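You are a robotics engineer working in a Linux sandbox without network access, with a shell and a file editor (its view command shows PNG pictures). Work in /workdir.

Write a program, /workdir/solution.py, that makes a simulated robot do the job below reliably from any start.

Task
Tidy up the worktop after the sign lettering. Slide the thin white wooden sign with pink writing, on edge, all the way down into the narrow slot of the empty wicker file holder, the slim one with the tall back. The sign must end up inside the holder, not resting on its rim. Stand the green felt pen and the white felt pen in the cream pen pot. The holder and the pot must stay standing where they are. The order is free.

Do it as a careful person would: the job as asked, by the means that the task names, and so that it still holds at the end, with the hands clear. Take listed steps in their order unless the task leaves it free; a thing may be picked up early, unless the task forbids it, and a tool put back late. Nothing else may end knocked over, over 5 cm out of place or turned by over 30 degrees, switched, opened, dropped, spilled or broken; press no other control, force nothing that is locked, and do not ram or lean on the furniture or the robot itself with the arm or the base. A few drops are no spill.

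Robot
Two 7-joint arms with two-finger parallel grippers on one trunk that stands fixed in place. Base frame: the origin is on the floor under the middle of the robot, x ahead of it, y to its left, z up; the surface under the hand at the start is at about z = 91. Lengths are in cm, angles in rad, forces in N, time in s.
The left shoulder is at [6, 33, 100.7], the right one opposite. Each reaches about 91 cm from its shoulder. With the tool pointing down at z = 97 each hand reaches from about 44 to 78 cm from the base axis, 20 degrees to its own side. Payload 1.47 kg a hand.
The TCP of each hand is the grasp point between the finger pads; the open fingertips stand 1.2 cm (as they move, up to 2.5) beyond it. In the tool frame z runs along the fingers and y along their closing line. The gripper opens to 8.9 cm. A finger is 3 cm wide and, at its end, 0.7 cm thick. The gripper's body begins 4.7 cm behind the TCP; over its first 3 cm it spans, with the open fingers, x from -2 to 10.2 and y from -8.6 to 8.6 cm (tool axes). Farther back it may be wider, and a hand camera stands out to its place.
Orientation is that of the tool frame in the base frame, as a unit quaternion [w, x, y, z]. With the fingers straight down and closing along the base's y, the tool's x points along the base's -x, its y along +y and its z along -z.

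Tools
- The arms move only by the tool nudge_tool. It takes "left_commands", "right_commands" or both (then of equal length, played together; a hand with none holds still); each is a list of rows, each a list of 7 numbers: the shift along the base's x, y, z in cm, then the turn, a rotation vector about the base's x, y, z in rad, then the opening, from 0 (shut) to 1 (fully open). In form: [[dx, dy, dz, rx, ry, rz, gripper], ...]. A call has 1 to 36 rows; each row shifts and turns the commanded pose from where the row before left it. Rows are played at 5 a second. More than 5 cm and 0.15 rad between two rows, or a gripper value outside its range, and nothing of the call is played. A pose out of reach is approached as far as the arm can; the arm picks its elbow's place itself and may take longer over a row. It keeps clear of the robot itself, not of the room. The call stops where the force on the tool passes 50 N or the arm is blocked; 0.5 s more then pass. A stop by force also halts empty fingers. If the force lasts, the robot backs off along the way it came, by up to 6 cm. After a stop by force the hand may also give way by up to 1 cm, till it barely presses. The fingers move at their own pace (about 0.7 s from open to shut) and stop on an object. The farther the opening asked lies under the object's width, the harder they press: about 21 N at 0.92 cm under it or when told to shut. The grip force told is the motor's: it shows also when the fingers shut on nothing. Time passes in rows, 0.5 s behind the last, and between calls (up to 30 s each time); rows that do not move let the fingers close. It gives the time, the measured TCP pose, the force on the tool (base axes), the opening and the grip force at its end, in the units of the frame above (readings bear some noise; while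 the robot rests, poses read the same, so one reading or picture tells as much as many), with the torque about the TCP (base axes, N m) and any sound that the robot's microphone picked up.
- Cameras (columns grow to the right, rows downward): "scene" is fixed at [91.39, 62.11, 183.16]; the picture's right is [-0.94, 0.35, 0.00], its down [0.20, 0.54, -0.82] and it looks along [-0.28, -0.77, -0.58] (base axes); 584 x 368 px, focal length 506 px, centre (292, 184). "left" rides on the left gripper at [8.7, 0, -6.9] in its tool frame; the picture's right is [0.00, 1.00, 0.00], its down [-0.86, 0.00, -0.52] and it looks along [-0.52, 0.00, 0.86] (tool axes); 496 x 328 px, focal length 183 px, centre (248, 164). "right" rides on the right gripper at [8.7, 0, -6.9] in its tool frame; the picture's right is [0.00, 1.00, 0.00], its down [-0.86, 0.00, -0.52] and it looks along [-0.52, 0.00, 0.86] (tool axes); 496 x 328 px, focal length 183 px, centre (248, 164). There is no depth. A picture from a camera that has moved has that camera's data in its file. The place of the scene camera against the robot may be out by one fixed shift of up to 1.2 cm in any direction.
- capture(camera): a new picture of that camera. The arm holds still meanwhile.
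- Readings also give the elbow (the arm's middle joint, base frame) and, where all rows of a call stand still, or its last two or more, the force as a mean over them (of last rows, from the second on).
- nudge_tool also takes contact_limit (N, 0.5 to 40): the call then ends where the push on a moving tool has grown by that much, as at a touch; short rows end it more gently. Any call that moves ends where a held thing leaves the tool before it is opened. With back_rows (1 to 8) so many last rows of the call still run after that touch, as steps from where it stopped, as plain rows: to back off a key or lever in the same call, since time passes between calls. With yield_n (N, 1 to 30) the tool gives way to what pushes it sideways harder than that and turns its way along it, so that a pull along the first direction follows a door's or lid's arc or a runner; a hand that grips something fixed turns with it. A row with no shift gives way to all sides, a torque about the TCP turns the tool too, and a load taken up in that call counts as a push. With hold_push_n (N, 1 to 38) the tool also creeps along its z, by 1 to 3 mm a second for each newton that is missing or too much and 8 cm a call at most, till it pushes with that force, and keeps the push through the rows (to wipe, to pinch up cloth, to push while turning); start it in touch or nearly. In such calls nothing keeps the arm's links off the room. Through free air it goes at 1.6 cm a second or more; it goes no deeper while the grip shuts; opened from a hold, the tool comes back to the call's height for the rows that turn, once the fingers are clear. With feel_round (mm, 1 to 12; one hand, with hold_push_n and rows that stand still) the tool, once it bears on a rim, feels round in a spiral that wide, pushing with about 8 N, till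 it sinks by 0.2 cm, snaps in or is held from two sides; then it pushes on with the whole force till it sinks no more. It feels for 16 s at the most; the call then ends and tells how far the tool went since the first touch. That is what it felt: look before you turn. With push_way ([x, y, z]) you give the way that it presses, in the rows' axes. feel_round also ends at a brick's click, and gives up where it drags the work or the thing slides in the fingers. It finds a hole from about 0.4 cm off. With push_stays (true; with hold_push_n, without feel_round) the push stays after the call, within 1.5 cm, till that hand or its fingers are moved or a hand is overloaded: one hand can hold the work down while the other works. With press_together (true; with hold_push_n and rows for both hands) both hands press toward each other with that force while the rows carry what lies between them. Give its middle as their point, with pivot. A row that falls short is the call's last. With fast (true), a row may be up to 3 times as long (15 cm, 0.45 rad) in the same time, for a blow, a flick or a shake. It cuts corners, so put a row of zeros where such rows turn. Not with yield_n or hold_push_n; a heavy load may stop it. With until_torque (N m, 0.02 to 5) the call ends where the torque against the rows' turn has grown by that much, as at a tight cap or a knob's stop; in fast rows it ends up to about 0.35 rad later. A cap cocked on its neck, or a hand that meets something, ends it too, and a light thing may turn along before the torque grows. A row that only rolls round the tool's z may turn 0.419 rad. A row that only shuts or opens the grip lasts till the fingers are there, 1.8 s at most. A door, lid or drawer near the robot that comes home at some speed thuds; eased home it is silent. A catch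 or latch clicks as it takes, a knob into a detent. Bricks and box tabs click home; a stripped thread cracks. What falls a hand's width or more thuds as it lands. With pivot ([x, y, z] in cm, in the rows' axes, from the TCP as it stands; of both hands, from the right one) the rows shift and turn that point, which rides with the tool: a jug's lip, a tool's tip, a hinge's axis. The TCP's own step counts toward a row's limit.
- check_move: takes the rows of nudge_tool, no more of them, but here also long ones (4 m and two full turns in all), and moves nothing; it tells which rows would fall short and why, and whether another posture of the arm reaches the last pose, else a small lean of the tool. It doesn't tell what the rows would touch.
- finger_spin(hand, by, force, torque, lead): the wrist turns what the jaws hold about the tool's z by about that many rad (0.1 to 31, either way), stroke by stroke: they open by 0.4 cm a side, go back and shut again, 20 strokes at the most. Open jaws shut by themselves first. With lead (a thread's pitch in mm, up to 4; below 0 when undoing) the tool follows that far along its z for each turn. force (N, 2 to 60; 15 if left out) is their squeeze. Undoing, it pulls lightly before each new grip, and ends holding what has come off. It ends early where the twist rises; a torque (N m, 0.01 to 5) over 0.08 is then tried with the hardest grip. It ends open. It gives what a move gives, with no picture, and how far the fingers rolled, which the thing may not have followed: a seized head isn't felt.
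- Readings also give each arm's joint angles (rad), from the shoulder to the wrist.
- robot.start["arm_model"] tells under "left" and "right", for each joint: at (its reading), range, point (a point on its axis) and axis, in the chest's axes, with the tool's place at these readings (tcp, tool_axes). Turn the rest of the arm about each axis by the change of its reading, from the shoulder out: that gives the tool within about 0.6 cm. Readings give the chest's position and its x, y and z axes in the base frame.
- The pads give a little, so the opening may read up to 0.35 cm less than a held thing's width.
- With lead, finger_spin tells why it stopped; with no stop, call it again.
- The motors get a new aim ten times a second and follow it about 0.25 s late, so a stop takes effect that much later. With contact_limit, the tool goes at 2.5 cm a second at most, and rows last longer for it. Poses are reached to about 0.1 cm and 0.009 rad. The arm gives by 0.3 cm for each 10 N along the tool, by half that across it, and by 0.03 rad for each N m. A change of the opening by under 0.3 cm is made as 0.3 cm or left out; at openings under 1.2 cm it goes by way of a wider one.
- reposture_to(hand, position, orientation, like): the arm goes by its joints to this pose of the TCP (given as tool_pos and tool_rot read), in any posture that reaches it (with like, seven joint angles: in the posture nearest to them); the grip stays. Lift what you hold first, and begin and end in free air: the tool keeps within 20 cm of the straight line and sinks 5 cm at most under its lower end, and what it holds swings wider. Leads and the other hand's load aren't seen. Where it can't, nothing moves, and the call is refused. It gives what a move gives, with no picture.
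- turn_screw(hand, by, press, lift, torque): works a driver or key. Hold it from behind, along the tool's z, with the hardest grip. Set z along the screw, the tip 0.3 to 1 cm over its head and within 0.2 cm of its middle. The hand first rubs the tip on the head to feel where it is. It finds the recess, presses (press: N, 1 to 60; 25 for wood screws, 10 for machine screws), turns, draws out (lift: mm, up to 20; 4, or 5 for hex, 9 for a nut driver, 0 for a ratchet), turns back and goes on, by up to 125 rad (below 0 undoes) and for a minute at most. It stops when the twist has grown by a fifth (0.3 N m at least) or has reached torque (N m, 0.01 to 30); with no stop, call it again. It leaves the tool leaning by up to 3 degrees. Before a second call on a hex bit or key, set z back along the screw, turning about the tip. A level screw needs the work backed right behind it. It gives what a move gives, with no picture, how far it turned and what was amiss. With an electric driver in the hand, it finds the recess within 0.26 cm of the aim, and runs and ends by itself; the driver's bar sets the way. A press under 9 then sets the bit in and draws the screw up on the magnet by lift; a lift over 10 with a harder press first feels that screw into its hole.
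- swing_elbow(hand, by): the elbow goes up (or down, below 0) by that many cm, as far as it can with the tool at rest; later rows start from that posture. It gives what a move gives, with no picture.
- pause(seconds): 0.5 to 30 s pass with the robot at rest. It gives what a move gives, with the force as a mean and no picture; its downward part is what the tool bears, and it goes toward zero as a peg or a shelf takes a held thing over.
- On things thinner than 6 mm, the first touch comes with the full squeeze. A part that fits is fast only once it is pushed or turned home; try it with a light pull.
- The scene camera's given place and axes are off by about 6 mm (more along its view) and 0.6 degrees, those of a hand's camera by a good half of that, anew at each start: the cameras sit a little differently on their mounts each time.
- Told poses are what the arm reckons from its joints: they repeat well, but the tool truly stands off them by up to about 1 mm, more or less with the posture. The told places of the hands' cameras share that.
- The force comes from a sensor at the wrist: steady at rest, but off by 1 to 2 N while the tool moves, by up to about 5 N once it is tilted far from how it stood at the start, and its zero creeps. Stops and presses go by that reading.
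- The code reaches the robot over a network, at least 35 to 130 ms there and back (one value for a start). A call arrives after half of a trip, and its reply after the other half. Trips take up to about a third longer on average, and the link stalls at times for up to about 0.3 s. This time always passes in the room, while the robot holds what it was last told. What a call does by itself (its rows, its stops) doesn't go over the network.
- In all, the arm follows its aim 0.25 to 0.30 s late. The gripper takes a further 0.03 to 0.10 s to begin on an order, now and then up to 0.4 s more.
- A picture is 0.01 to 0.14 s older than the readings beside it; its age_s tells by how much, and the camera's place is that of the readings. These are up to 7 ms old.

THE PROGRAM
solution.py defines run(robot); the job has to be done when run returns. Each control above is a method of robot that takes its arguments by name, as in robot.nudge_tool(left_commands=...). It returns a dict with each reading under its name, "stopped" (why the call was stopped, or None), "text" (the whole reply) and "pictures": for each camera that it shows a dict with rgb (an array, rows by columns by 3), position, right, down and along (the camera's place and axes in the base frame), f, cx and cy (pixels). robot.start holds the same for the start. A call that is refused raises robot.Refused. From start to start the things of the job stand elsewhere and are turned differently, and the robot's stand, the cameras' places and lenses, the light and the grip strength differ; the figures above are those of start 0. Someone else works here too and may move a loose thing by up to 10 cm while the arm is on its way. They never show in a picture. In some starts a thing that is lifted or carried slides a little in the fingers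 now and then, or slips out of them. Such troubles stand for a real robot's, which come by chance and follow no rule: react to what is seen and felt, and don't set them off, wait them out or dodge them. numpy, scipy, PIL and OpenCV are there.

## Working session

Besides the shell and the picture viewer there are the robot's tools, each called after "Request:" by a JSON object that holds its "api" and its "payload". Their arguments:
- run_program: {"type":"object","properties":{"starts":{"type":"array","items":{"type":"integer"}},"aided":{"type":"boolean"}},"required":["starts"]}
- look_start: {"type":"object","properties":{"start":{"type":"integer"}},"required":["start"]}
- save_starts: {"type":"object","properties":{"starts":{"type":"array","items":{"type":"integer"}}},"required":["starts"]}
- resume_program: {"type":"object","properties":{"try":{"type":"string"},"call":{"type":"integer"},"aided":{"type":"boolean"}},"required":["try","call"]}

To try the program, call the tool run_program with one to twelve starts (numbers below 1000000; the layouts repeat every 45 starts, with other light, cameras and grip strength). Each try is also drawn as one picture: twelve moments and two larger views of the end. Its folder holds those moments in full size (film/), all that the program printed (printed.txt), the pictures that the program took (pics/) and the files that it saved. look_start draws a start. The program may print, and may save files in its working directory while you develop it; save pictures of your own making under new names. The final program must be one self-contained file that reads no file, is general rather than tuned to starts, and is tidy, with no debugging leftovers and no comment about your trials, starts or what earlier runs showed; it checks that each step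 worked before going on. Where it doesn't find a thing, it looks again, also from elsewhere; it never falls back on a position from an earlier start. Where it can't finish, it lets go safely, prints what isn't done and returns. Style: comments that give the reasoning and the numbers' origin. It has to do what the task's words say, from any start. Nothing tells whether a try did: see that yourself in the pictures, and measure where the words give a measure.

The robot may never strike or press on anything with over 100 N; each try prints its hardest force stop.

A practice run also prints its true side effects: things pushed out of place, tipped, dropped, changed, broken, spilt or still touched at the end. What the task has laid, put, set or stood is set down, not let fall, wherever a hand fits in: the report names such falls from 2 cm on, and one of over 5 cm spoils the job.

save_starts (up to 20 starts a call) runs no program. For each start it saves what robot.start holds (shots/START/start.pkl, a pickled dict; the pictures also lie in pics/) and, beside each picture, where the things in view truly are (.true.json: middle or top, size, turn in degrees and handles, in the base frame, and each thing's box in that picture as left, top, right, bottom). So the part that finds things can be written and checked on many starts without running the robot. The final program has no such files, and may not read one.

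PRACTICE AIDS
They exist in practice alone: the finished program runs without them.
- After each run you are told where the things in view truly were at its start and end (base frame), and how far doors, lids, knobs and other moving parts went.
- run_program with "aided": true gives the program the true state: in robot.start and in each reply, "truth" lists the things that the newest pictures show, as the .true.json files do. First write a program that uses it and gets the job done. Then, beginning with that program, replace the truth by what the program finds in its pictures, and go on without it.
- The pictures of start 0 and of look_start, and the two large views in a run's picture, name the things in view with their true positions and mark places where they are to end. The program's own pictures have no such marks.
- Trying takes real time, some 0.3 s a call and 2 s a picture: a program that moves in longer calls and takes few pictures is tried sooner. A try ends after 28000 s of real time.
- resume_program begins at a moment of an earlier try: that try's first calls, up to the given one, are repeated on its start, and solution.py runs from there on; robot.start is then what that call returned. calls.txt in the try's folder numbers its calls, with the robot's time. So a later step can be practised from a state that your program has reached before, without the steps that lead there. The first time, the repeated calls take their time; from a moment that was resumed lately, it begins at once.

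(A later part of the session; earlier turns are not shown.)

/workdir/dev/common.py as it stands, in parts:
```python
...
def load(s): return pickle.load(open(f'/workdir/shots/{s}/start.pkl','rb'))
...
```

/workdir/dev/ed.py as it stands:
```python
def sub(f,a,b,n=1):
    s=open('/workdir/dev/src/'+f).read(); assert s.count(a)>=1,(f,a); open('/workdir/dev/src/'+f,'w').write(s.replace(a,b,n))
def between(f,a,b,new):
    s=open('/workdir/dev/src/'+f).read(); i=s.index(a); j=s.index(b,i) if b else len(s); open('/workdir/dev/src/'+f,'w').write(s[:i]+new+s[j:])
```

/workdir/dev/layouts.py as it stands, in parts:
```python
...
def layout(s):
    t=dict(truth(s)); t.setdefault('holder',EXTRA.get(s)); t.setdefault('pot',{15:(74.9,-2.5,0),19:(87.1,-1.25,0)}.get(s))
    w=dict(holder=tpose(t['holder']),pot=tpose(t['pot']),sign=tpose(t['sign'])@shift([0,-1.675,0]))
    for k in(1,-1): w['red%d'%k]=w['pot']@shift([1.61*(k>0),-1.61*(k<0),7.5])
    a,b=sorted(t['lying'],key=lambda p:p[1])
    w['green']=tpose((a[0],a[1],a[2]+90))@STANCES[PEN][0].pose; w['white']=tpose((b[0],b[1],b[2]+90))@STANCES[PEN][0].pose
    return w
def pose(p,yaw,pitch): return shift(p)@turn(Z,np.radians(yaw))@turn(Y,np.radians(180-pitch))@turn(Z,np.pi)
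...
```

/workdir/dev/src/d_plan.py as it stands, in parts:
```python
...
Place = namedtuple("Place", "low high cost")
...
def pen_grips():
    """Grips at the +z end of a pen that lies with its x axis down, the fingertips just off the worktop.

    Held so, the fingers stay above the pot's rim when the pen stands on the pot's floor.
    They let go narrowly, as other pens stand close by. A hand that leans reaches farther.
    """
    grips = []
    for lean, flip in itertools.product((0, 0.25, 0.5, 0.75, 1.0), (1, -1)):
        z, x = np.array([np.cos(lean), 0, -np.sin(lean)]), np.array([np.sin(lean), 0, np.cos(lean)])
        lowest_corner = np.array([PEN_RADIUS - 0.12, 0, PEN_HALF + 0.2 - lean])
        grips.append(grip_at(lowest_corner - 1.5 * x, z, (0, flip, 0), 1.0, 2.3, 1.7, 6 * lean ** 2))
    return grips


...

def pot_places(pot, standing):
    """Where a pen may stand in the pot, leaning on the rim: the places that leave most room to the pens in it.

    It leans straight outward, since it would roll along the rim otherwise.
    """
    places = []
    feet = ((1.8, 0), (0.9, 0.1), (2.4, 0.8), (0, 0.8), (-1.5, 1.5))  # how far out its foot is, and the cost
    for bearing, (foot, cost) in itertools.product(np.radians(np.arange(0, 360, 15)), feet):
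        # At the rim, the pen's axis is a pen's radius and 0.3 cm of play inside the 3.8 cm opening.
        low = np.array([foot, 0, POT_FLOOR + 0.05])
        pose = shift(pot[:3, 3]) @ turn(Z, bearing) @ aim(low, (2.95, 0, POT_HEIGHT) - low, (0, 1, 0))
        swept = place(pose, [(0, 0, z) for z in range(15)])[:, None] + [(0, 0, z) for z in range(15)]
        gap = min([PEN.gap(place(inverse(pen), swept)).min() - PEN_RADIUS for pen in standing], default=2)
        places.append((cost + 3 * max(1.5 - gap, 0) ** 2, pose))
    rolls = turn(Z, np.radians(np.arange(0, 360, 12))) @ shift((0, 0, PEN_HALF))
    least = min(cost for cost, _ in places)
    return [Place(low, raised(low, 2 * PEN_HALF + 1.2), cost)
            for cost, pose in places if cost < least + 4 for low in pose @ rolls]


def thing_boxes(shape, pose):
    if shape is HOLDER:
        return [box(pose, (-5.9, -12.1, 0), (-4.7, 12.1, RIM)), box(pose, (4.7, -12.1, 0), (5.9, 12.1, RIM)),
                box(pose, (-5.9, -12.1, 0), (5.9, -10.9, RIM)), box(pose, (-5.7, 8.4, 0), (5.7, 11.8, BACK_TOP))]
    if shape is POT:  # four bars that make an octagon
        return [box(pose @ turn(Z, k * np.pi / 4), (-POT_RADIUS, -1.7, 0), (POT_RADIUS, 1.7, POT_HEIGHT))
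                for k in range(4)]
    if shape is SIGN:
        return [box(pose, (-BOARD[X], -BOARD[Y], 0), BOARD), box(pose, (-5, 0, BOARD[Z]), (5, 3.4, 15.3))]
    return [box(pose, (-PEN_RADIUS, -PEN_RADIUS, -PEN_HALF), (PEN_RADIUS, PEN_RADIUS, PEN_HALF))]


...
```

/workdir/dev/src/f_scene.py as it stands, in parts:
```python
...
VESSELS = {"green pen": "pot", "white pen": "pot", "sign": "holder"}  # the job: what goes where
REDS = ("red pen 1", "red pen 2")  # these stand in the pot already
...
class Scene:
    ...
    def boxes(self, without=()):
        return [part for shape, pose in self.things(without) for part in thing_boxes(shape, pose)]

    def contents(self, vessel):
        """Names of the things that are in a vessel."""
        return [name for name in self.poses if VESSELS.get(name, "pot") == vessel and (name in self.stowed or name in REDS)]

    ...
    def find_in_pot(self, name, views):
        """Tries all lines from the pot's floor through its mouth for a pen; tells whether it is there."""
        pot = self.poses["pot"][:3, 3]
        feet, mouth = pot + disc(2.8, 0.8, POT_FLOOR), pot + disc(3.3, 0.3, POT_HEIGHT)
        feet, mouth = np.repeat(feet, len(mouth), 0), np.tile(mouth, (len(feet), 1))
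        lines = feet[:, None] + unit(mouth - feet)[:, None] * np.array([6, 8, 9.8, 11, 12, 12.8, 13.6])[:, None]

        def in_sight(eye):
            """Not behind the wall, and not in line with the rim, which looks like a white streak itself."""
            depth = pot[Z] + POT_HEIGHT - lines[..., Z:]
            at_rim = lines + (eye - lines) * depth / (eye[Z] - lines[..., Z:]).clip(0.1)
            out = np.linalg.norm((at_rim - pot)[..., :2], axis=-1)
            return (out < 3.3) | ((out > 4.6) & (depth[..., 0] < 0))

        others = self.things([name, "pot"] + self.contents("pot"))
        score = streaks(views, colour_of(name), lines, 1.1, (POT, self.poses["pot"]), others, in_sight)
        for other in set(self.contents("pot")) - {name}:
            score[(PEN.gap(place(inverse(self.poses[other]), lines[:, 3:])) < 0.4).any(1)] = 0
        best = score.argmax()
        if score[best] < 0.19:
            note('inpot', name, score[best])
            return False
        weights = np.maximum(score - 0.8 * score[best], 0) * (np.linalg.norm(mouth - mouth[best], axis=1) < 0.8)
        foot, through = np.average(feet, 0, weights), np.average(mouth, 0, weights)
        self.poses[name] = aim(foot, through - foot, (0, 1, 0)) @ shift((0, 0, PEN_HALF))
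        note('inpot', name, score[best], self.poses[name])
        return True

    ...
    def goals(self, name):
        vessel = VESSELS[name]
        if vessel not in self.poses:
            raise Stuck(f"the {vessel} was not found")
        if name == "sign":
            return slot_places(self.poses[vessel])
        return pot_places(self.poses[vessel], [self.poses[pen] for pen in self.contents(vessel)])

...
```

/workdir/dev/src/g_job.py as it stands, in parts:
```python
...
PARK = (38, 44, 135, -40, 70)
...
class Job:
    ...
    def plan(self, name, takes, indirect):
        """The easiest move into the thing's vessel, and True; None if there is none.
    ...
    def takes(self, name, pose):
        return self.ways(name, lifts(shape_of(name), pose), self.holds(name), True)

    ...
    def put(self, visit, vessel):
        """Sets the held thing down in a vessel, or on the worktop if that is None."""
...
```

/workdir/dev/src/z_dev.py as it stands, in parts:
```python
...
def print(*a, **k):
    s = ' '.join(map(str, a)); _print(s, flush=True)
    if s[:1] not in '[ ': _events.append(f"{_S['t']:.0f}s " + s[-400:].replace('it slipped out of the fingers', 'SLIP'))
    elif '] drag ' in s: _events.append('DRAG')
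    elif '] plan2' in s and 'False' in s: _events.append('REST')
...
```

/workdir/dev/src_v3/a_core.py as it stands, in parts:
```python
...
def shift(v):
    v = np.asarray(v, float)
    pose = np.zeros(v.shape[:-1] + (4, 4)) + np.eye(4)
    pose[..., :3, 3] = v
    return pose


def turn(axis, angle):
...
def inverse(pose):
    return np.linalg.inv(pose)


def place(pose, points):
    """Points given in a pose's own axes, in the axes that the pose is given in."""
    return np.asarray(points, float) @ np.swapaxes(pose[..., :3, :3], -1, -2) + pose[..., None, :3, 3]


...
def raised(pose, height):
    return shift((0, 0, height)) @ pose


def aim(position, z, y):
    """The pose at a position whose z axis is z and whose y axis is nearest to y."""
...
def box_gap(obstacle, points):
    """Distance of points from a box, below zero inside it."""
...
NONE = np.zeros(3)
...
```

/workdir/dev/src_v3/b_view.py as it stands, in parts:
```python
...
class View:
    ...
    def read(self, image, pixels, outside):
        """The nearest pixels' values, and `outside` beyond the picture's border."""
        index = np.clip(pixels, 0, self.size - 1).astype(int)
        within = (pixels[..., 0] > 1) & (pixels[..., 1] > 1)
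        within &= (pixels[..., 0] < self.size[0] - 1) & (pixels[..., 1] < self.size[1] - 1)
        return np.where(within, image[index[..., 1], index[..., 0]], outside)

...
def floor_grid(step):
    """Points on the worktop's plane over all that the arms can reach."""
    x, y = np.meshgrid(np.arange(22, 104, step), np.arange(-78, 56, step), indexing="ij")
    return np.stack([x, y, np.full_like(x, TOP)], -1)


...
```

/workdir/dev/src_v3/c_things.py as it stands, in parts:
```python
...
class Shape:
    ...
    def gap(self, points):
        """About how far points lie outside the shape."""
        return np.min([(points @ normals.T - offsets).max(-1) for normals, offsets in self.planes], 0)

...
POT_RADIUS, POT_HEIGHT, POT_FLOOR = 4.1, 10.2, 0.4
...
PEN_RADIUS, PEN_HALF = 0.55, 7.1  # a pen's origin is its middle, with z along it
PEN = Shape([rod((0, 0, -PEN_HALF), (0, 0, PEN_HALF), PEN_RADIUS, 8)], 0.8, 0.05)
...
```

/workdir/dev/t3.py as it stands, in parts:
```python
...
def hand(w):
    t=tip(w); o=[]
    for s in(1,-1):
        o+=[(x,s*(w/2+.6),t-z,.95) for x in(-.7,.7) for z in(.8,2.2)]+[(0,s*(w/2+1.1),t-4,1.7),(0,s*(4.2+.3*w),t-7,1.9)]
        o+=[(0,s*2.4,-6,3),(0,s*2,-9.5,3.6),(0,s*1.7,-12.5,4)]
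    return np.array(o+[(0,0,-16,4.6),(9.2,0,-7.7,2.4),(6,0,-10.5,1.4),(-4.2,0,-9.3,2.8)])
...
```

```bash
cd /workdir && ls runs | tail -60 | tr '\n' ' '; echo; grep -h "\] hold" runs/02[0-5]_*/printed.txt | awk '{print}' | sed -E 's/<[^>]*>//' | awk '{ if ($0 !~ / 1 0\.[0-4]/) print }' | cut -c1-130 | head -70; grep -h "\] hold" runs/02[0-5]_*/printed.txt | wc -l
```

```text
005_start12 008_start78 009_start78 010_start13 010_start14 010_start23 010_start30 010_start32 010_start5 010_start8 011_start23 011_start53 011_start8 012_start103 012_start13 012_start23 012_start58 012_start68 012_start8 013_start26 014_start26 016_start4 017_start0 017_start10 017_start11 017_start16 017_start21 017_start25 017_start26 017_start27 017_start37 017_start40 017_start7 017_start9 018_start16 019_start16 020_start2 020_start42 020_start6 021_start6 022_start1 022_start2 022_start3 022_start34 022_start40 022_start6 023_start6 024_start11 025_start11 025_start15 025_start17 025_start18 025_start19 025_start2 025_start3 025_start6 026_start18 027_start18 028_start17 028_start18 
[55|66] hold green pen 0.95  1 [0.2  0.03]  ERR [-0.01  0.07  0.25] true yaw 0.0 tilt 89
[63|72] hold green pen 0.79  1 [0.39 0.04]  ERR [-0.14  0.22 -0.01] true yaw 117.0 tilt 6
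[89|102] hold white pen 0.64  17 [0.32 0.02]  ERR [-0.03 -0.36 -0.06] true yaw 0.0 tilt 89
[97|108] hold white pen 0.59  17 [0.54 0.06]  ERR [-0.02 -0.15 -0.19] true yaw 3.0 tilt 173
[127|144] hold sign 0.90  1 [0.41 0.01]  ERR [ 0.1  -0.21 -0.36] true yaw 123.0 tilt 0
[138|157] hold sign 0.23  17 [0.2  0.02]  ERR [-0.11 -0.22 -0.35] true yaw 32.0 tilt 0
[159|177] hold sign 0.26  17 [0.41 0.02]  ERR [-0.03 -0.35 -0.54] true yaw 32.0 tilt 0
[179|196] hold sign 0.24  17 [0.35 0.04]  ERR [-0.1  -0.27 -0.42] true yaw 32.0 tilt 0
[199|216] hold sign 0.23  17 [0.39 0.02]  ERR [-0.03 -0.32 -0.53] true yaw 32.0 tilt 0
[219|236] hold sign 0.24  17 [0.31 0.03]  ERR [-0.1  -0.26 -0.41] true yaw 32.0 tilt 0
[239|256] hold sign 0.24  17 [0.32 0.03]  ERR [-0.11 -0.26 -0.4 ] true yaw 32.0 tilt 0
[259|276] hold sign 0.24  17 [0.33 0.03]  ERR [-0.11 -0.26 -0.4 ] true yaw 32.0 tilt 0
[58|71] hold green pen 0.50  17 [0.14 0.01]  ERR [-0.06  0.04  0.12] true yaw 0.0 tilt 89
[70|83] hold green pen 0.88  1 [0.62 0.03]  ERR [-0.07  0.1  -0.33] true yaw 156.0 tilt 10
[98|118] hold white pen 0.71  1 [0.11 0.03]  ERR [-0.19  0.17 -0.  ] true yaw 1.0 tilt 89
[108|128] hold white pen 0.91  1 [0.27 0.03]  ERR [-0.07 -0.08  0.06] true yaw 124.0 tilt 9
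[136|167] hold sign 0.94  1 [0.27 0.02]  ERR [-0.19 -0.03 -0.  ] true yaw 29.0 tilt 1
[143|175] hold sign 0.58  17 [0.22 0.02]  ERR [-0.17 -0.01 -0.01] true yaw 21.0 tilt 0
[58|67] hold green pen 0.92  1 [0.15 0.01]  ERR [ 0.04  0.27 -0.01] true yaw 1.0 tilt 89
[137|157] hold white pen 0.79  1 [0.05 0.02]  ERR [-0.02  0.13  0.09] true yaw 0.0 tilt 89
[145|163] hold white pen 0.93  1 [0.22 0.06]  ERR [ 0.09 -0.03 -0.14] true yaw 117.0 tilt 4
[176|201] hold sign 0.99  1 [0.21 0.02]  ERR [0.04 0.06 0.05] true yaw 125.0 tilt 0
[159|187] hold sign 0.58  17 0.13  ERR [-0.07  0.16 -0.08] true yaw 54.0 tilt 0
[169|201] hold sign 0.58  17 0.45  ERR [-0.21 -0.11 -0.32] true yaw 32.0 tilt 1
[194|230] hold sign 0.67  1 0.92  ERR [-0.03 -0.08 -0.02] true yaw 166.0 tilt 4
[208|244] hold sign 0.54  17 0.43  ERR [ 0.05  0.09 -0.03] true yaw 107.0 tilt 2
[110|130] hold green pen 0.75  1 5.04  ERR [ 0.36  0.15 -0.04] true yaw -47.0 tilt 116
[127|146] hold green pen 0.70  1 1.91  ERR [-0.08  0.05  0.15] true yaw -81.0 tilt 167
[199|229] hold sign 0.52  17 0.40  ERR [ 0.15 -0.13 -0.34] true yaw -93.0 tilt 0
[270|331] hold sign 0.66  1 1.73  ERR [-0.32 -0.14 -0.27] true yaw 59.0 tilt 2
[370|486] hold sign 0.60  17 1.15  ERR [-0.   -0.18 -0.07] true yaw 35.0 tilt 4
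[216|244] hold white pen 0.93  1 1.25  ERR [ 0.2   0.09 -0.12] true yaw 101.0 tilt 11
[73|88] hold green pen 0.63  1 0.53  ERR [ 0.03  0.16 -0.37] true yaw 149.0 tilt 7
[119|141] hold white pen 0.46  17 13.41  ERR [1.31 3.92 3.39] true yaw 168.0 tilt 4
[139|160] hold white pen 0.53  17 0.55  ERR [1.26 3.61 3.24] true yaw 168.0 tilt 4
[150|173] hold white pen 0.61  17 13.03  ERR [0.07 0.   0.21] true yaw 132.0 tilt 68
[182|205] hold white pen 0.31  17 8.04  ERR [ 0.49 -3.4   0.97] true yaw -167.0 tilt 1
[203|228] hold white pen 0.33  17 0.21  ERR [ 0.58 -3.25  0.97] true yaw -167.0 tilt 1
[223|254] hold white pen 0.31  17 0.41  ERR [ 0.58 -3.24  0.95] true yaw -167.0 tilt 1
[161|180] hold sign 0.55  17 0.69  ERR [ 0.04 -0.25 -0.1 ] true yaw -123.0 tilt 4
[52|65] hold green pen 0.86  1 0.55  ERR [-0.02 -0.14 -0.02] true yaw 0.0 tilt 89
[74|90] hold green pen 0.61  17 0.27  ERR [-0.11  0.04 -0.17] true yaw -174.0 tilt 7
[122|147] hold white pen 0.32  17 1.74  ERR [-0.35  0.03 -1.64] true yaw -162.0 tilt 4
[146|184] hold white pen 0.47  17 0.25  ERR [-0.34  0.25 -1.57] true yaw -162.0 tilt 4
[164|207] hold white pen 0.61  17 0.73  ERR [-0.15  0.05 -1.47] true yaw 81.0 tilt 3
[188|243] hold white pen 0.59  17 0.90  ERR [-0.34  0.2  -2.07] true yaw 81.0 tilt 6
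[192|249] hold white pen 0.58  17 0.92  ERR [-0.64  0.3  -2.46] true yaw 78.0 tilt 8
[223|304] hold white pen 0.74  1 1.87  ERR [ 0.13  0.41 -2.3 ] true yaw 156.0 tilt 11
[257|348] hold white pen 0.50  17 0.97  ERR [-0.23  0.19 -2.91] true yaw -171.0 tilt 4
[281|385] hold white pen 0.51  17 0.76  ERR [-0.45  0.32 -3.26] true yaw -171.0 tilt 6
[286|392] hold white pen 0.56  17 0.90  ERR [-0.77  0.39 -3.5 ] true yaw -174.0 tilt 8
[310|432] hold white pen 0.64  1 3.28  ERR [-1.28  0.11 -3.21] true yaw 59.0 tilt 11
[334|462] hold white pen 0.57  17 0.43  ERR [-0.92  0.14 -3.35] true yaw 59.0 tilt 6
[344|475] hold white pen 0.57  17 1.99  ERR [-1.46  0.57 -2.89] true yaw 87.0 tilt 8
[367|507] hold white pen 0.59  17 1.78  ERR [-2.29  0.85 -2.45] true yaw 87.0 tilt 14
[391|538] hold white pen 0.43  17 4.73  ERR [-0.45  0.33 -1.42] true yaw -168.0 tilt 17
[58|75] hold green pen 0.76  1 0.70  ERR [-0.1   0.41 -0.37] true yaw 0.0 tilt 89
[73|91] hold green pen 0.77  1 0.60  ERR [ 0.21 -0.24 -0.05] true yaw 92.0 tilt 8
[144|179] hold sign 0.18  17 10.61  ERR [ 8.15 -5.37 10.58] true yaw -122.0 tilt 90
[238|328] hold sign 0.52  17 5.68  ERR [ 0.28 -0.22  0.45] true yaw -121.0 tilt 90
[343|488] hold sign 0.62  17 0.30  ERR [ 0.06 -0.14 -0.19] true yaw 150.0 tilt 1
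[114|132] hold white pen 0.53  17 0.49  ERR [ 0.2  -0.11 -0.11] true yaw -75.0 tilt 177
[167|194] hold sign 0.58  17 0.50  ERR [-0.27 -0.14 -0.16] true yaw 32.0 tilt 0
[167|205] hold white pen 0.74  1 0.57  ERR [ 0.25 -0.21  0.09] true yaw 75.0 tilt 7
[208|252] hold sign 0.58  17 0.35  ERR [ 0.17 -0.07 -0.03] true yaw 107.0 tilt 1
[74|85] hold green pen 0.91  1 0.65  ERR [ 0.26  0.15 -0.17] true yaw 114.0 tilt 5
[118|132] hold white pen 0.95  1 0.55  ERR [ 0.09  0.19 -0.14] true yaw 123.0 tilt 6
125
```

```bash
cd /workdir && cat dev/t13.py dev/t28.py dev/t26.py dev/ed.py dev/pr.sh
```

```text
exec(open('/workdir/dev/lib.py').read()); exec(open('/workdir/dev/layouts.py').read())
class FR:
    start={'left_joint angles':PARK,'right_joint angles':PARK}
exec(open('/workdir/dev/src/g_job.py').read())
def job_of(s):
    w=layout(s); j=Job(FR()); j.scene.poses={'holder':w['holder'],'pot':shift(w['pot'][:3,3]),'sign':w['sign'],'green pen':w['green'],'white pen':w['white'],REDS[0]:w['red1'],REDS[1]:w['red-1']}
    g=floor_grid(4.).reshape(-1,3); e=w['green'][1,3]-5
    g=g[(g[:,1]>e+3.5)&(g[:,1]<e+62)&(g[:,0]>w['green'][0,3]-8)]
    j.scene.bare=g[np.min([box_gap(b,g) for b in j.scene.boxes()],0)>5][:,:2]
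    return j
if __name__=='__main__':
  for s in map(int,sys.argv[1:]):
    j=job_of(s); S=j.scene; out=[]
    for n in('green pen','white pen','sign'):
      for leg in range(2):
        t=time.time()
        try:
            m,final=j.plan(n,j.ways(n,lifts(shape_of(n),S.poses[n]),j.holds(n),True),True); S.poses[n]=m.put.place.low
            out.append(f"{n[:5]} {m.cost:.1f} {m.hand[0]}{m.grip.held if n=='sign' else ''}{'' if final else ' REST'} {time.time()-t:.0f}s")
            if final: S.stowed.add(n); break
        except Trouble as e: out.append(f'{n[:5]} NONE'); break
    print(s,' | '.join(out),flush=True)
exec(open('/workdir/dev/lib.py').read())
for run in sys.argv[1:]:
    L=pickle.load(open(run+'/log.pkl','rb')); last=None; print(run)
    pot=None
    for e in L:
        for t in e['truth']:
            if t['name']=='pen pot' and 'centre' in t: pot=np.array(t['centre'])
        P=[t for t in e['truth'] if t['name']=='felt pen' and 'centre' in t and t['centre'][2]>95 and pot is not None and np.linalg.norm((t['centre']-pot)[:2])<5]
        s=' | '.join(f"{np.round(t['centre']-pot,1)[:3]} t{min(t['tilt'],180-t['tilt']):.0f}" for t in P)
        if s!=last and len(P)>=2 and e['name']=='scene': print('  ',e['call'],s); last=s
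exec(open('/workdir/dev/lib.py').read())
# in-pot search on the first and the last tour of runs, against the truth
for run in sys.argv[1:]:
    V,M,L=cached(run); S=Scene(); S.survey(V[:10])
    for tag,idx in(('first',range(10)),('last',range(len(V)-7,len(V)))):
        vs=[V[i] for i in idx]; T={tuple(t['centre']):t for i in list(idx)[-7:] for t in L[i]['truth'] if t['name']=='felt pen' and 'centre' in t and t['centre'][2]>95}
        S.stowed=set(); out=[]; got=[]
        def note(*a): got.append(a)
        for n in REDS+('green pen','white pen'): S.poses.pop(n,None)
        t0=time.time()
        for n in REDS+('green pen','white pen'):
            ok=S.find_in_pot(n,vs); a=got[-1]
            if ok:
                S.stowed.add(n); c=a[3][:3,3]; t=min(T.values(),key=lambda t:np.linalg.norm(c-t['centre'])) if T else dict(centre=c*0,tilt=0)
                out.append(f"{n[0]} {a[2]:.2f} e{np.linalg.norm(c-t['centre']):.1f} t{np.degrees(np.arccos(a[3][2,2])):.0f}/{min(t['tilt'],180-t['tilt'])}")
            else: out.append(f"{n[0]} ({a[2]:.2f})")
        print(run[5:],tag,' | '.join(out),f'{time.time()-t0:.1f}s')
        S.find_in_holder(vs); print('      holder %.2f'%got[-1][1])
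def sub(f,a,b,n=1):
    s=open('/workdir/dev/src/'+f).read(); assert s.count(a)>=1,(f,a); open('/workdir/dev/src/'+f,'w').write(s.replace(a,b,n))
def between(f,a,b,new):
    s=open('/workdir/dev/src/'+f).read(); i=s.index(a); j=s.index(b,i) if b else len(s); open('/workdir/dev/src/'+f,'w').write(s[:i]+new+s[j:])
#!/bin/sh
# print the newest run's log for a start
d=$(ls -d /workdir/runs/*_start$1 | tail -1); echo $d; sed 's/  */ /g' $d/printed.txt | grep -v -E "${2:-^NOTHING}" | cut -c1-${3:-210}
```

```bash
cd /workdir && cat dev/lib.py dev/layouts.py; python - <<'E'
import pickle
L=pickle.load(open('runs/025_start18/log.pkl','rb'))
e=L[30]; print(e['name'],e['call'],e['truth'][:3], e['st'].keys())
E
```

```text
import sys,glob,time; sys.path.insert(0,'/workdir/dev')
from common import truth,load,grid,pickle,Image
for _f in sorted(glob.glob('/workdir/dev/src/[a-w]_*.py')): exec(compile(open(_f).read(),_f,'exec'))
np.set_printoptions(precision=2,suppress=True,linewidth=200)
def rballs(st):
    b=[arm_balls(h,st[h+'_joint angles'],hand_balls(st[h+'_opening'])) for h in HANDS]
    return np.vstack([x[0] for x in b]),np.concatenate([x[1] for x in b])
def views_of(run):
    L=pickle.load(open(run+'/log.pkl','rb')); mounts={c:np.zeros(6) for c in('scene','left','right')}
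    return [View(e['name'],e['pic'],mounts,rballs(e['st'])) for e in L],mounts,L
def save(ims,n): Image.fromarray(grid([np.clip(i,0,255).astype(np.uint8) for i in ims],n)).save('/workdir/dev/m.png')
def cached(run):
    import os
    V,M,L=views_of(run); f=run+'/mounts.pkl'
    if os.path.exists(f): M.update(pickle.load(open(f,'rb')))
    else: calibrate(V[:10],M); pickle.dump(M,open(f,'wb'))
    return V,M,L
def xyyaw(T): return np.r_[T[:2,3],np.degrees(np.arctan2(T[1,0],T[0,0]))]
def tpose(t): return shift([t[0],t[1],91])@turn(Z,np.radians(t[2]))
def wrap(a): return (a+180)%360-180
def overlay(v,things,k=2,centre=None,size=(160,120)):
    if centre is None: x0,y0,w,h=0,0,*v.size
    else: u=v.project(np.array(centre,float)); w,h=size; x0,y0=u[0]-w/2,u[1]-h/2
    im=cv2.warpAffine(v.rgb.astype(np.uint8),np.array([[k,0,-k*x0+(k-1)/2],[0,k,-k*y0+(k-1)/2]],float),(int(w*k),int(h*k)),flags=cv2.INTER_CUBIC)
    for shape,pose in things:
        p,_,_=shape.outline(pose,v.camera()[:3,3])
        for u in (v.project(p)-[x0,y0])*k-.5:
            if abs(u).max()<1e4: cv2.circle(im,tuple((u*16).astype(int)),12,(255,0,255),-1,cv2.LINE_AA,4)
    return im
def note(*a): pass
EXTRA={4:(81.15,-2.13,65.4),11:(90.2,17.05,54.4),21:(78.07,1.27,-98.3),25:(73.1,-39.6,-137.2),26:(88.4,15.55,-82.3),27:(84.2,20.8,-58.5),40:(84.9,2.0,112.1),7:(91.2,29.9,158.)}
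def layout(s):
    t=dict(truth(s)); t.setdefault('holder',EXTRA.get(s)); t.setdefault('pot',{15:(74.9,-2.5,0),19:(87.1,-1.25,0)}.get(s))
    w=dict(holder=tpose(t['holder']),pot=tpose(t['pot']),sign=tpose(t['sign'])@shift([0,-1.675,0]))
    for k in(1,-1): w['red%d'%k]=w['pot']@shift([1.61*(k>0),-1.61*(k<0),7.5])
    a,b=sorted(t['lying'],key=lambda p:p[1])
    w['green']=tpose((a[0],a[1],a[2]+90))@STANCES[PEN][0].pose; w['white']=tpose((b[0],b[1],b[2]+90))@STANCES[PEN][0].pose
    return w
def pose(p,yaw,pitch): return shift(p)@turn(Z,np.radians(yaw))@turn(Y,np.radians(180-pitch))@turn(Z,np.pi)
_Q=postures('left',pose((38,44,135),-40,70)); PARK=_Q[strain(_Q).argmin()]
right 96 [{'name': 'felt pen', 'centre': [64.5, -2.4, 98.5], 'size': [1.1, 1.1, 14.2], 'yaw': -173.0, 'tilt': 9, 'foot_top_z': [91.4, 105.6]}, {'name': 'band pot', 'top': [61.8, -1.9, 91.4], 'size': [5.0, 5.0], 'yaw': -113.0}, {'name': 'felt pen', 'centre': [52.0, -12.1, 91.5], 'size': [1.1, 1.1, 14.2], 'yaw': 0.0, 'tilt': 89, 'foot_top_z': [90.9, 92.1]}] dict_keys(['stopped', 't', 'left_tool_pos', 'left_tool_rot', 'left_contact_force', 'left_torque', 'left_opening', 'left_grasp_force', 'left_joint angles', 'left_elbow', 'right_tool_pos', 'right_tool_rot', 'right_contact_force', 'right_torque', 'right_opening', 'right_grasp_force', 'right_joint angles', 'right_elbow', "right joints allow a turn about the tool's z of", 'chest position', 'chest axes'])
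```

```bash
cd /workdir && grep -h "\] inpot" runs/025_start{2,6,15,17,19}/printed.txt | cut -c1-170 | head -40
```

```text
[36|42] inpot red pen 1 0.70 <[68.57 -0.16 98.48] x[1.   0.   0.04] z[-0.04  0.07  1.  ]>  ERR [16.57 11.94  6.98] true yaw 0.0 tilt 89
[36|42] inpot red pen 2 0.65 <[70.34  1.06 98.5 ] x[ 1.    0.   -0.03] z[ 0.03 -0.    1.  ]>  ERR [18.34 13.16  7.  ] true yaw 0.0 tilt 89
[207|246] inpot red pen 1 0.63 <[68.67 -0.07 98.49] x[1.   0.   0.04] z[-0.04  0.04  1.  ]>  ERR [-0.63  3.23 -0.01] true yaw -75.0 tilt 177
[207|246] inpot red pen 2 0.58 <[70.56  1.03 98.5 ] x[ 1.    0.   -0.03] z[ 0.03 -0.02  1.  ]>  ERR [-1.84  2.73 -0.  ] true yaw 156.0 tilt 8
[207|246] inpot green pen 0.44 <[72.32 -1.69 98.4 ] x[ 0.99  0.   -0.15] z[ 0.15 -0.07  0.99]>  ERR [-0.08  0.01 -0.1 ] true yaw 156.0 tilt 8
[207|246] inpot white pen 0.44 <[69.67 -3.03 98.35] x[0.99 0.   0.11] z[-0.11 -0.17  0.98]>  ERR [ 0.37  0.27 -0.15] true yaw -75.0 tilt 177
[40|46] inpot red pen 1 0.61 <[83.79 -3.05 98.49] x[1.   0.   0.01] z[-0.01 -0.06  1.  ]>  ERR [28.29 12.95  6.99] true yaw 0.0 tilt 89
[40|46] inpot red pen 2 0.57 <[82.64 -1.33 98.49] x[1.   0.   0.05] z[-0.05 -0.    1.  ]>  ERR [27.14 14.67  6.99] true yaw 0.0 tilt 89
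[205|237] inpot red pen 1 0.53 <[82.36 -1.59 98.5 ] x[ 1.  0. -0.] z[0.   0.04 1.  ]>  ERR [ 2.96  0.51 -0.  ] true yaw 123.0 tilt 7
[205|237] inpot red pen 2 0.49 <[83.84 -3.08 98.49] x[ 1.    0.   -0.01] z[ 0.01 -0.04  1.  ]>  ERR [ 3.24  2.22 -0.01] true yaw 114.0 tilt 7
[205|237] inpot green pen 0.69 <[80.69 -5.05 98.4 ] x[1.   0.   0.09] z[-0.08 -0.14  0.99]>  ERR [ 0.09  0.25 -0.1 ] true yaw 114.0 tilt 7
[205|237] inpot white pen 0.57 <[79.39 -2.45 98.43] x[0.99 0.   0.13] z[-0.13  0.05  0.99]>  ERR [-0.01 -0.35 -0.07] true yaw 123.0 tilt 7
[40|46] inpot red pen 1 0.78 <[74.96 -1.18 98.48] x[1.   0.   0.05] z[-0.05  0.04  1.  ]>  ERR [24.46 24.82  6.98] true yaw 0.0 tilt 89
[40|46] inpot red pen 2 0.76 <[73.46 -2.8  98.49] x[1.   0.   0.05] z[-0.05  0.03  1.  ]>  ERR [22.96 23.2   6.99] true yaw 0.0 tilt 89
[196|226] inpot red pen 1 0.72 <[73.52 -2.81 98.49] x[1.   0.   0.05] z[-0.05  0.    1.  ]>  ERR [-0.88  2.59 -0.01] true yaw 159.0 tilt 4
[196|226] inpot red pen 2 0.67 <[75.1  -1.27 98.48] x[1.   0.   0.06] z[-0.06  0.04  1.  ]>  ERR [-1.7   3.13 -0.02] true yaw 153.0 tilt 7
[196|226] inpot green pen 0.50 <[76.65 -4.55 98.39] x[ 0.99  0.   -0.14] z[ 0.14 -0.11  0.98]>  ERR [-0.15 -0.15 -0.11] true yaw 153.0 tilt 7
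[196|226] inpot white pen 0.38 <[74.6  -5.24 98.37] x[1.   0.   0.08] z[-0.07 -0.18  0.98]>  ERR [ 0.2   0.16 -0.13] true yaw 159.0 tilt 4
[36|44] inpot red pen 1 0.65 <[77.47 13.29 98.49] x[ 1.    0.   -0.06] z[ 0.06 -0.01  1.  ]>  ERR [25.47 20.39  6.99] true yaw 0.0 tilt 89
[36|44] inpot red pen 2 0.63 <[76.9  15.35 98.5 ] x[1.   0.   0.02] z[-0.02  0.    1.  ]>  ERR [24.9  22.45  7.  ] true yaw 0.0 tilt 89
[194|231] inpot red pen 1 0.56 <[76.9  15.36 98.5 ] x[1.   0.   0.04] z[-0.04  0.01  1.  ]>  ERR [ 3.5   1.66 -0.  ] true yaw 162.0 tilt 7
[194|231] inpot red pen 2 0.46 <[77.71 13.14 98.48] x[ 1.    0.   -0.07] z[0.07 0.02 1.  ]>  ERR [ 2.21  1.54 -0.02] true yaw 166.0 tilt 1
[194|231] inpot green pen 0.66 <[73.83 13.67 98.38] x[0.98 0.   0.19] z[-0.19 -0.01  0.98]>  ERR [ 0.43 -0.03 -0.12] true yaw 162.0 tilt 7
[194|231] inpot white pen 0.35 <[75.37 11.56 98.5 ] x[1.   0.   0.02] z[-0.02 -0.02  1.  ]>  ERR [-0.13 -0.04 -0.  ] true yaw 166.0 tilt 1
[42|52] inpot red pen 1 0.61 <[89.03 -3.   98.49] x[1.   0.   0.04] z[-0.04 -0.05  1.  ]>  ERR [33.53  8.    6.99] true yaw 0.0 tilt 89
[42|52] inpot red pen 2 0.57 <[88.55 -0.9  98.48] x[1.   0.   0.08] z[-0.08 -0.02  1.  ]>  ERR [33.05 10.1   6.98] true yaw 0.0 tilt 89
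[178|223] inpot red pen 1 0.49 <[88.88 -3.35 98.5 ] x[ 1.    0.   -0.02] z[0.02 0.02 1.  ]>  ERR [ 3.88  0.35 -0.  ] true yaw 92.0 tilt 10
[178|223] inpot red pen 2 0.47 <[88.5  -0.87 98.49] x[1.   0.   0.06] z[-0.06 -0.02  1.  ]>  ERR [ 3.1  -0.47 -0.01] true yaw 98.0 tilt 6
[178|223] inpot green pen 0.71 <[85.24 -3.75 98.37] x[0.98 0.   0.18] z[-0.18 -0.06  0.98]>  ERR [ 0.24 -0.05 -0.13] true yaw 92.0 tilt 10
[178|223] inpot white pen 0.34 <[85.6  -0.85 98.38] x[0.99 0.   0.15] z[-0.15  0.11  0.98]>  ERR [ 0.2  -0.45 -0.12] true yaw 98.0 tilt 6
[222|294] inpot red pen 1 0.49 <[88.85 -3.35 98.5 ] x[ 1.    0.   -0.02] z[0.02 0.01 1.  ]>  ERR [ 3.85  0.35 -0.  ] true yaw 92.0 tilt 10
[222|294] inpot red pen 2 0.44 <[88.49 -0.9  98.49] x[1.   0.   0.06] z[-0.06 -0.02  1.  ]>  ERR [ 3.09 -0.5  -0.01] true yaw 98.0 tilt 6
[222|294] inpot green pen 0.71 <[85.27 -3.7  98.36] x[0.98 0.   0.18] z[-0.18 -0.08  0.98]>  ERR [ 0.27 -0.   -0.14] true yaw 92.0 tilt 10
[222|294] inpot white pen 0.38 <[85.55 -0.82 98.4 ] x[0.99 0.   0.14] z[-0.14  0.09  0.99]>  ERR [ 0.15 -0.42 -0.1 ] true yaw 98.0 tilt 6
[273|378] inpot red pen 1 0.50 <[88.78 -3.42 98.49] x[ 1.    0.   -0.04] z[0.04 0.03 1.  ]>  ERR [ 3.78  0.28 -0.01] true yaw 92.0 tilt 10
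[273|378] inpot red pen 2 0.47 <[88.47 -0.88 98.49] x[1.   0.   0.05] z[-0.05 -0.01  1.  ]>  ERR [ 3.07 -0.48 -0.01] true yaw 98.0 tilt 6
[273|378] inpot green pen 0.71 <[85.3  -3.76 98.36] x[0.98 0.   0.19] z[-0.19 -0.07  0.98]>  ERR [ 0.3  -0.06 -0.14] true yaw 92.0 tilt 10
[273|378] inpot white pen 0.42 <[85.62 -0.79 98.39] x[0.99 0.   0.15] z[-0.15  0.08  0.99]>  ERR [ 0.22 -0.39 -0.11] true yaw 98.0 tilt 6
[310|440] inpot red pen 1 0.50 <[88.88 -3.37 98.5 ] x[ 1.    0.   -0.02] z[0.02 0.03 1.  ]>  ERR [ 3.88  0.33 -0.  ] true yaw 92.0 tilt 10
[310|440] inpot red pen 2 0.49 <[88.41 -0.87 98.49] x[1.   0.   0.04] z[-0.04 -0.01  1.  ]>  ERR [ 3.01 -0.47 -0.01] true yaw 98.0 tilt 6
```

```bash
cd /workdir && cp -r dev/src dev/src_v4 && python - <<'E'
exec(open('/workdir/dev/ed.py').read())
between('d_plan.py','def pot_places','def thing_boxes','''def pot_places(pot, standing, more):
    """Where a pen may stand in the pot: the places that leave most room to the pens in it, and to one `more`.

    It leans straight outward on the rim with its foot near the middle. The farther out
    the foot is, the sooner the pen rolls along the rim and knocks the others over.
    """
    def crowded(gap):
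        return 6 * np.maximum(1 - gap, 0) ** 2

    poses, costs = [], []
    feet = ((0.6, 0), (1.1, 0), (0, 0.2), (1.5, 0.8), (-1.5, 1), (2.1, 2))  # how far out the foot is, and the cost
    for bearing, (foot, cost) in itertools.product(np.radians(np.arange(0, 360, 15)), feet):
        # At the rim, the pen's axis is a pen's radius and 0.2 cm of play inside the 3.8 cm opening.
        low = np.array([foot, 0, POT_FLOOR + 0.05])
        poses.append(shift(pot[:3, 3]) @ turn(Z, bearing) @ aim(low, (3.05, 0, POT_HEIGHT) - low, (0, 1, 0)))
        swept = place(poses[-1], [(0, 0, z) for z in range(15)])[:, None] + [(0, 0, z) for z in range(15)]
        costs.append(cost + sum(crowded(PEN.gap(place(inverse(pen), swept)).min() - PEN_RADIUS) for pen in standing))
    poses, costs = np.array(poses), np.array(costs)
    if more:
        axes = place(poses, [(0, 0, z) for z in range(15)])
        gaps = np.linalg.norm(axes[:, None] - axes, axis=-1).min(-1) - 2 * PEN_RADIUS
        costs = costs + (costs + crowded(gaps)).min(1)
    rolls = turn(Z, np.radians(np.arange(0, 360, 12))) @ shift((0, 0, PEN_HALF))
    return [Place(low, raised(low, 2 * PEN_HALF + 1.2), costs[i] - costs.min())
            for i in np.argsort(costs)[:36] for low in poses[i] @ rolls]


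''')
sub('f_scene.py','''        return pot_places(self.poses[vessel], [self.poses[pen] for pen in self.contents(vessel)])''',
'''        more = any(VESSELS[other] == vessel for other in VESSELS.keys() - self.stowed - {name})
        return pot_places(self.poses[vessel], [self.poses[pen] for pen in self.contents(vessel)], more)''')
sub('f_scene.py','''        self.poses[name] = aim(foot, through - foot, (0, 1, 0)) @ shift((0, 0, PEN_HALF))
''','''        # The wall hides the foot, so it is found only to about 1.3 cm. But a pen that is
        # clear of the rim stands upright, and one that leans mostly keeps its foot where it was set.
        likely = [np.r_[through[:2], foot[Z]]] if np.linalg.norm((through - pot)[:2]) < 2.5 else []
        likely += list(place(self.poses[name], [(0, 0, -PEN_HALF)])) if name in self.poses else []
        foot = next((spot for spot in likely if np.linalg.norm(spot - foot) < 1.3), foot)
        self.poses[name] = aim(foot, through - foot, (0, 1, 0)) @ shift((0, 0, PEN_HALF))
''')
sub('d_plan.py','''(0, flip, 0), 1.0, 2.3, 1.7, 6 * lean ** 2))''','''(0, flip, 0), 1.0, 2.3, 1.7, 6 * lean ** 2 + (flip > 0)))''')
E
cat > dev/t13.py <<'E'
exec(open('/workdir/dev/lib.py').read()); exec(open('/workdir/dev/layouts.py').read())
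class FR:
    start={'left_joint angles':PARK,'right_joint angles':PARK}
exec(open('/workdir/dev/src/g_job.py').read())
def job_of(s):
    w=layout(s); j=Job(FR()); j.scene.poses={'holder':w['holder'],'pot':shift(w['pot'][:3,3]),'sign':w['sign'],'green pen':w['green'],'white pen':w['white'],REDS[0]:w['red1'],REDS[1]:w['red-1']}
    g=floor_grid(4.).reshape(-1,3); e=w['green'][1,3]-5
    g=g[(g[:,1]>e+3.5)&(g[:,1]<e+62)&(g[:,0]>w['green'][0,3]-8)]
    j.scene.bare=g[np.min([box_gap(b,g) for b in j.scene.boxes()],0)>5][:,:2]
    return j
def one(s):
    j=job_of(s); S=j.scene; out=[]; P=layout(s)['pot']
    for n in('green pen','white pen'):
      for leg in range(2):
        t=time.time()
        p=j.plan(n,j.takes(n,S.poses[n]),True)
        if not p: out.append(f'{n[:5]} NONE'); break
        m,final=p; S.poses[n]=m.put.place.low
        f,tp=place(inverse(P)@S.poses[n],[(0,0,-7.1),(0,0,7.1)]); b=np.arctan2(tp[1],tp[0]); r=f[0]*np.cos(b)+f[1]*np.sin(b)
        ax=place(S.poses[n],[(0,0,z) for z in np.linspace(-7.1,7.1,15)])
        gaps=[PEN.gap(place(inverse(S.poses[o]),ax)).min()-.55 for o in S.contents('pot')]
        out.append(f"{n[0]} {m.cost:4.1f} {m.hand[0]} {'U' if m.grip.pose[2,0]<0 else ' '} r{r:4.1f} b{np.degrees(b)%360:3.0f} g{min(gaps[:2]):.1f}{'/%.1f'%gaps[2] if len(gaps)>2 else ''}{'' if final else ' REST'} {time.time()-t:.0f}s")
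        if final: S.stowed.add(n); break
    return f"{s:2d} "+' | '.join(out)
if __name__=='__main__':
    import multiprocessing as mp
    with mp.Pool(4) as pool:
        for r in pool.imap(one,list(map(int,sys.argv[1:]))): print(r,flush=True)
E
nproc; OMP_NUM_THREADS=1 python dev/t13.py $(seq 0 44)
```

```text
2
 0 g  2.2 r   r 1.1 b 97 g1.0 5s | w  2.1 r   r 1.5 b187 g0.8/0.9 6s
 1 g  1.9 r   r 1.5 b 79 g0.8 4s | w  6.6 r   r 1.5 b169 g1.0/1.2 1s
 2 g  1.9 r   r 1.5 b 87 g1.0 9s | w  1.8 r   r 1.1 b177 g0.7/0.9 4s
 3 g  1.6 r   r 1.5 b188 g0.9 7s | w  4.0 r   r 1.1 b 98 g0.7/1.6 2s
 4 g  1.6 r   r 1.1 b 81 g0.7 8s | w  1.6 r   r 1.5 b186 g1.0/0.9 10s
 5 g  1.8 r   r 1.5 b181 g1.0 7s | w  7.1 r   r 1.5 b 91 g1.0/1.9 1s
 6 g  1.7 r   r 1.5 b193 g0.8 8s | w  2.4 r   r 1.1 b 88 g0.8/1.5 6s
 7 g  2.2 r   r 1.5 b181 g1.0 8s | w  1.9 r   r 1.1 b 91 g0.8/1.5 9s
 8 g  2.0 r   r 1.5 b 83 g0.9 7s | w  2.2 r   r 1.1 b173 g0.8/0.9 4s
 9 g  2.0 r   r 1.5 b184 g1.0 5s | w  2.1 r   r 1.1 b 79 g0.7/1.5 4s
10 g  1.8 r   r 1.5 b186 g0.9 5s | w  4.9 r   r 1.1 b111 g0.5/1.6 2s
11 g  1.6 r   r 1.5 b185 g1.0 7s | w  2.2 r   r 1.1 b 95 g0.8/1.6 11s
12 g  2.1 r   r 1.5 b189 g0.9 7s | w  1.9 r   r 1.5 b 99 g1.0/2.0 8s
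13 g  2.3 r   r 1.5 b 84 g0.9 3s | w  9.0 r   r 2.1 b324 g0.1/0.7 2s
14 g  1.9 r   r 1.1 b 84 g0.8 6s | w  1.8 r   r 1.5 b189 g1.0/0.9 10s
15 g  2.8 r   r 1.5 b180 g1.0 2s | w  6.9 r   r 1.1 b 75 g0.6/1.4 1s
16 g  2.4 r   r 1.1 b 90 g0.9 4s | w  9.3 r   r 2.1 b315 g0.3/0.4 3s
17 g  2.1 r   r 1.5 b202 g0.7 4s | w  2.2 l   r 1.1 b 97 g0.9/1.6 3s
18 g  2.3 r   r 1.5 b 83 g0.9 2s | w  6.3 r   r 1.1 b173 g0.8/0.9 2s
19 g  1.8 r   r 1.5 b195 g0.8 4s | w  4.9 r   r 1.1 b120 g0.5/1.6 2s
20 g  2.8 r U r 1.5 b188 g0.9 9s | w  2.7 r U r 1.1 b 83 g0.8/1.5 10s
21 g  2.0 r   r 1.5 b193 g0.8 8s | w  1.8 r   r 1.1 b 88 g0.8/1.5 5s
22 g  1.9 r   r 1.5 b196 g0.8 5s | w  1.9 r   r 1.1 b 91 g0.9/1.5 6s
23 g  1.5 r   r 1.1 b 92 g0.9 12s | w  1.8 r   r 1.5 b197 g1.0/0.8 14s
24 g  2.1 r   r 1.1 b 94 g0.9 5s | w  1.8 r   r 1.5 b184 g0.8/1.0 3s
25 g  3.0 r   r 1.5 b189 g0.9 3s | w  2.8 r   r 1.1 b 84 g0.8/1.5 3s
26 g  2.0 r   r 1.1 b 94 g0.9 3s | w  7.6 r   r 2.1 b 49 g0.5/2.4 3s
27 g  2.2 r   r 1.1 b176 g0.9 3s | w  4.9 r   r 1.5 b 71 g0.6/1.8 4s
28 g  7.5 r   r 1.5 b212 g0.4 0s | white NONE
29 g  1.9 r   r 1.1 b 90 g0.9 5s | w  5.4 r   r 1.5 b180 g0.8/1.0 3s
30 g  2.2 r   r 1.5 b185 g1.0 12s | w  3.5 l U r 1.1 b 95 g0.8/1.6 4s
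31 g  1.8 r   r 1.1 b 91 g0.9 4s | w  8.1 r   r 2.1 b 46 g0.4/2.4 2s
32 g  1.9 r   r 1.5 b186 g0.9 7s | w  6.6 r   r 1.1 b 96 g0.8/1.6 2s
33 g  2.0 r   r 1.5 b 84 g0.9 3s | w  9.7 r   r 2.1 b324 g0.1/0.7 1s
34 g  2.1 r   r 1.5 b191 g0.9 9s | w  2.1 r   r 1.1 b 86 g0.8/1.5 10s
35 g  1.7 r   r 1.5 b182 g1.0 5s | w  2.9 r U r 1.1 b 92 g0.8/1.5 5s
36 g  2.1 r   r 1.5 b185 g1.0 12s | w  2.1 r   r 1.1 b 80 g0.7/1.5 8s
37 g  1.9 r   r 1.1 b 90 g0.9 7s | w  1.6 r   r 1.5 b195 g1.0/0.8 8s
38 g  2.5 r   r 1.1 b 91 g0.9 2s | w  9.1 r   r 2.1 b316 g0.3/0.4 2s
39 g  1.6 r   r 1.5 b 84 g0.9 4s | w  7.1 r   r 1.5 b174 g1.0/1.1 0s
40 g  1.6 r   r 1.1 b 83 g0.8 6s | w  1.5 r   r 1.5 b188 g1.0/0.9 6s
41 g  2.2 r   r 1.1 b 86 g0.8 11s | w  2.6 r   r 1.5 b191 g1.0/0.9 4s
42 g  3.0 r   r 1.1 b 88 g0.8 1s | w  8.8 r   r 2.1 b328 g0.1/0.8 2s
43 g  3.0 r   r 1.5 b187 g0.9 4s | w  5.9 r   r 1.1 b 67 g0.5/1.5 2s
44 g  2.6 r   r 1.1 b 90 g0.9 2s | w  3.9 r   r 1.5 b195 g0.8/0.8 4s
```

```bash
cd /workdir && python - <<'E'
exec(open('/workdir/dev/ed.py').read())
sub('d_plan.py','feet = ((0.6, 0), (1.1, 0), (0, 0.2), (1.5, 0.8), (-1.5, 1), (2.1, 2))','feet = ((0.7, 0), (1.2, 0), (0, 0.2), (1.6, 1.6), (-1.5, 1), (2.1, 2.5))')
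E
sed -i "s/for n in('green pen','white pen'):/for n in('white pen','green pen'):/; s/mp.Pool(4)/mp.Pool(2)/" dev/t13.py; OMP_NUM_THREADS=1 python dev/t13.py 1 5 10 13 15 16 18 19 26 27 28 29 31 32 33 38 39 42 43 3
```

```text
 1 w  1.7 r   r 1.2 b 79 g0.7 2s | g  5.9 r   r 1.2 b169 g0.6/1.0 1s
 5 w  1.6 r   r 1.2 b181 g0.8 3s | g  6.4 l   r 1.2 b 91 g0.6/1.6 1s
10 w  2.6 r   r 1.2 b 81 g0.8 2s | g  2.0 r   r 1.2 b186 g0.8/0.7 2s
13 w  2.0 r   r 1.2 b 84 g0.8 1s | g  8.9 r   r 2.1 b324 g0.1/0.7 1s
15 w  3.3 r   r 1.2 b180 g0.8 1s | g  6.7 r   r 1.2 b 75 g0.6/1.5 0s
16 w  1.9 r   r 1.2 b 90 g0.9 2s | g  4.4 l   r 1.2 b180 g0.6/0.8 1s
18 w  3.1 r   r 1.2 b 83 g0.8 1s | g  5.6 r   r 1.2 b203 g1.0/0.5 1s
19 w  2.9 r   r 1.2 b 90 g0.9 2s | g  2.0 r   r 1.2 b180 g0.6/0.8 2s
26 w  1.8 r   r 1.2 b 79 g0.7 1s | g  9.0 l   r 2.1 b319 g0.3/0.5 0s
27 w  2.0 l   r 1.2 b191 g0.6 1s | g  4.7 r   r 1.2 b 71 g0.6/1.5 1s
28 w  8.6 r   r 1.2 b212 g0.3 0s | g 10.1 r   r 2.1 b317 g0.3/0.5 0s
29 w  2.5 r   r 1.2 b 90 g0.9 2s | g  5.7 r   r 1.2 b180 g0.6/0.8 1s
31 w  2.4 r   r 1.2 b 76 g0.7 2s | g  6.9 r   r 1.2 b166 g0.6/1.1 0s
32 w  1.9 r   r 1.2 b186 g0.7 3s | g  7.1 r   r 1.2 b 96 g0.5/1.7 1s
33 w  2.1 r   r 1.2 b 84 g0.8 1s | g  9.3 r   r 2.1 b324 g0.1/0.7 1s
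38 w  2.7 r   r 1.2 b 76 g0.7 1s | g 10.1 r   r 2.1 b316 g0.3/0.4 0s
39 w  2.3 r   r 1.2 b 84 g0.8 2s | g  6.5 r   r 1.2 b174 g0.6/0.9 0s
42 w  3.9 r   r 1.2 b 88 g0.9 0s | g  8.7 r   r 2.1 b328 g0.1/0.8 0s
43 w  2.5 r   r 1.2 b187 g0.7 1s | g  5.8 r   r 1.2 b 67 g0.5/1.6 1s
 3 w  2.4 r   r 1.2 b188 g0.7 3s | g  5.0 r   r 1.2 b 98 g0.5/1.7 1s
```

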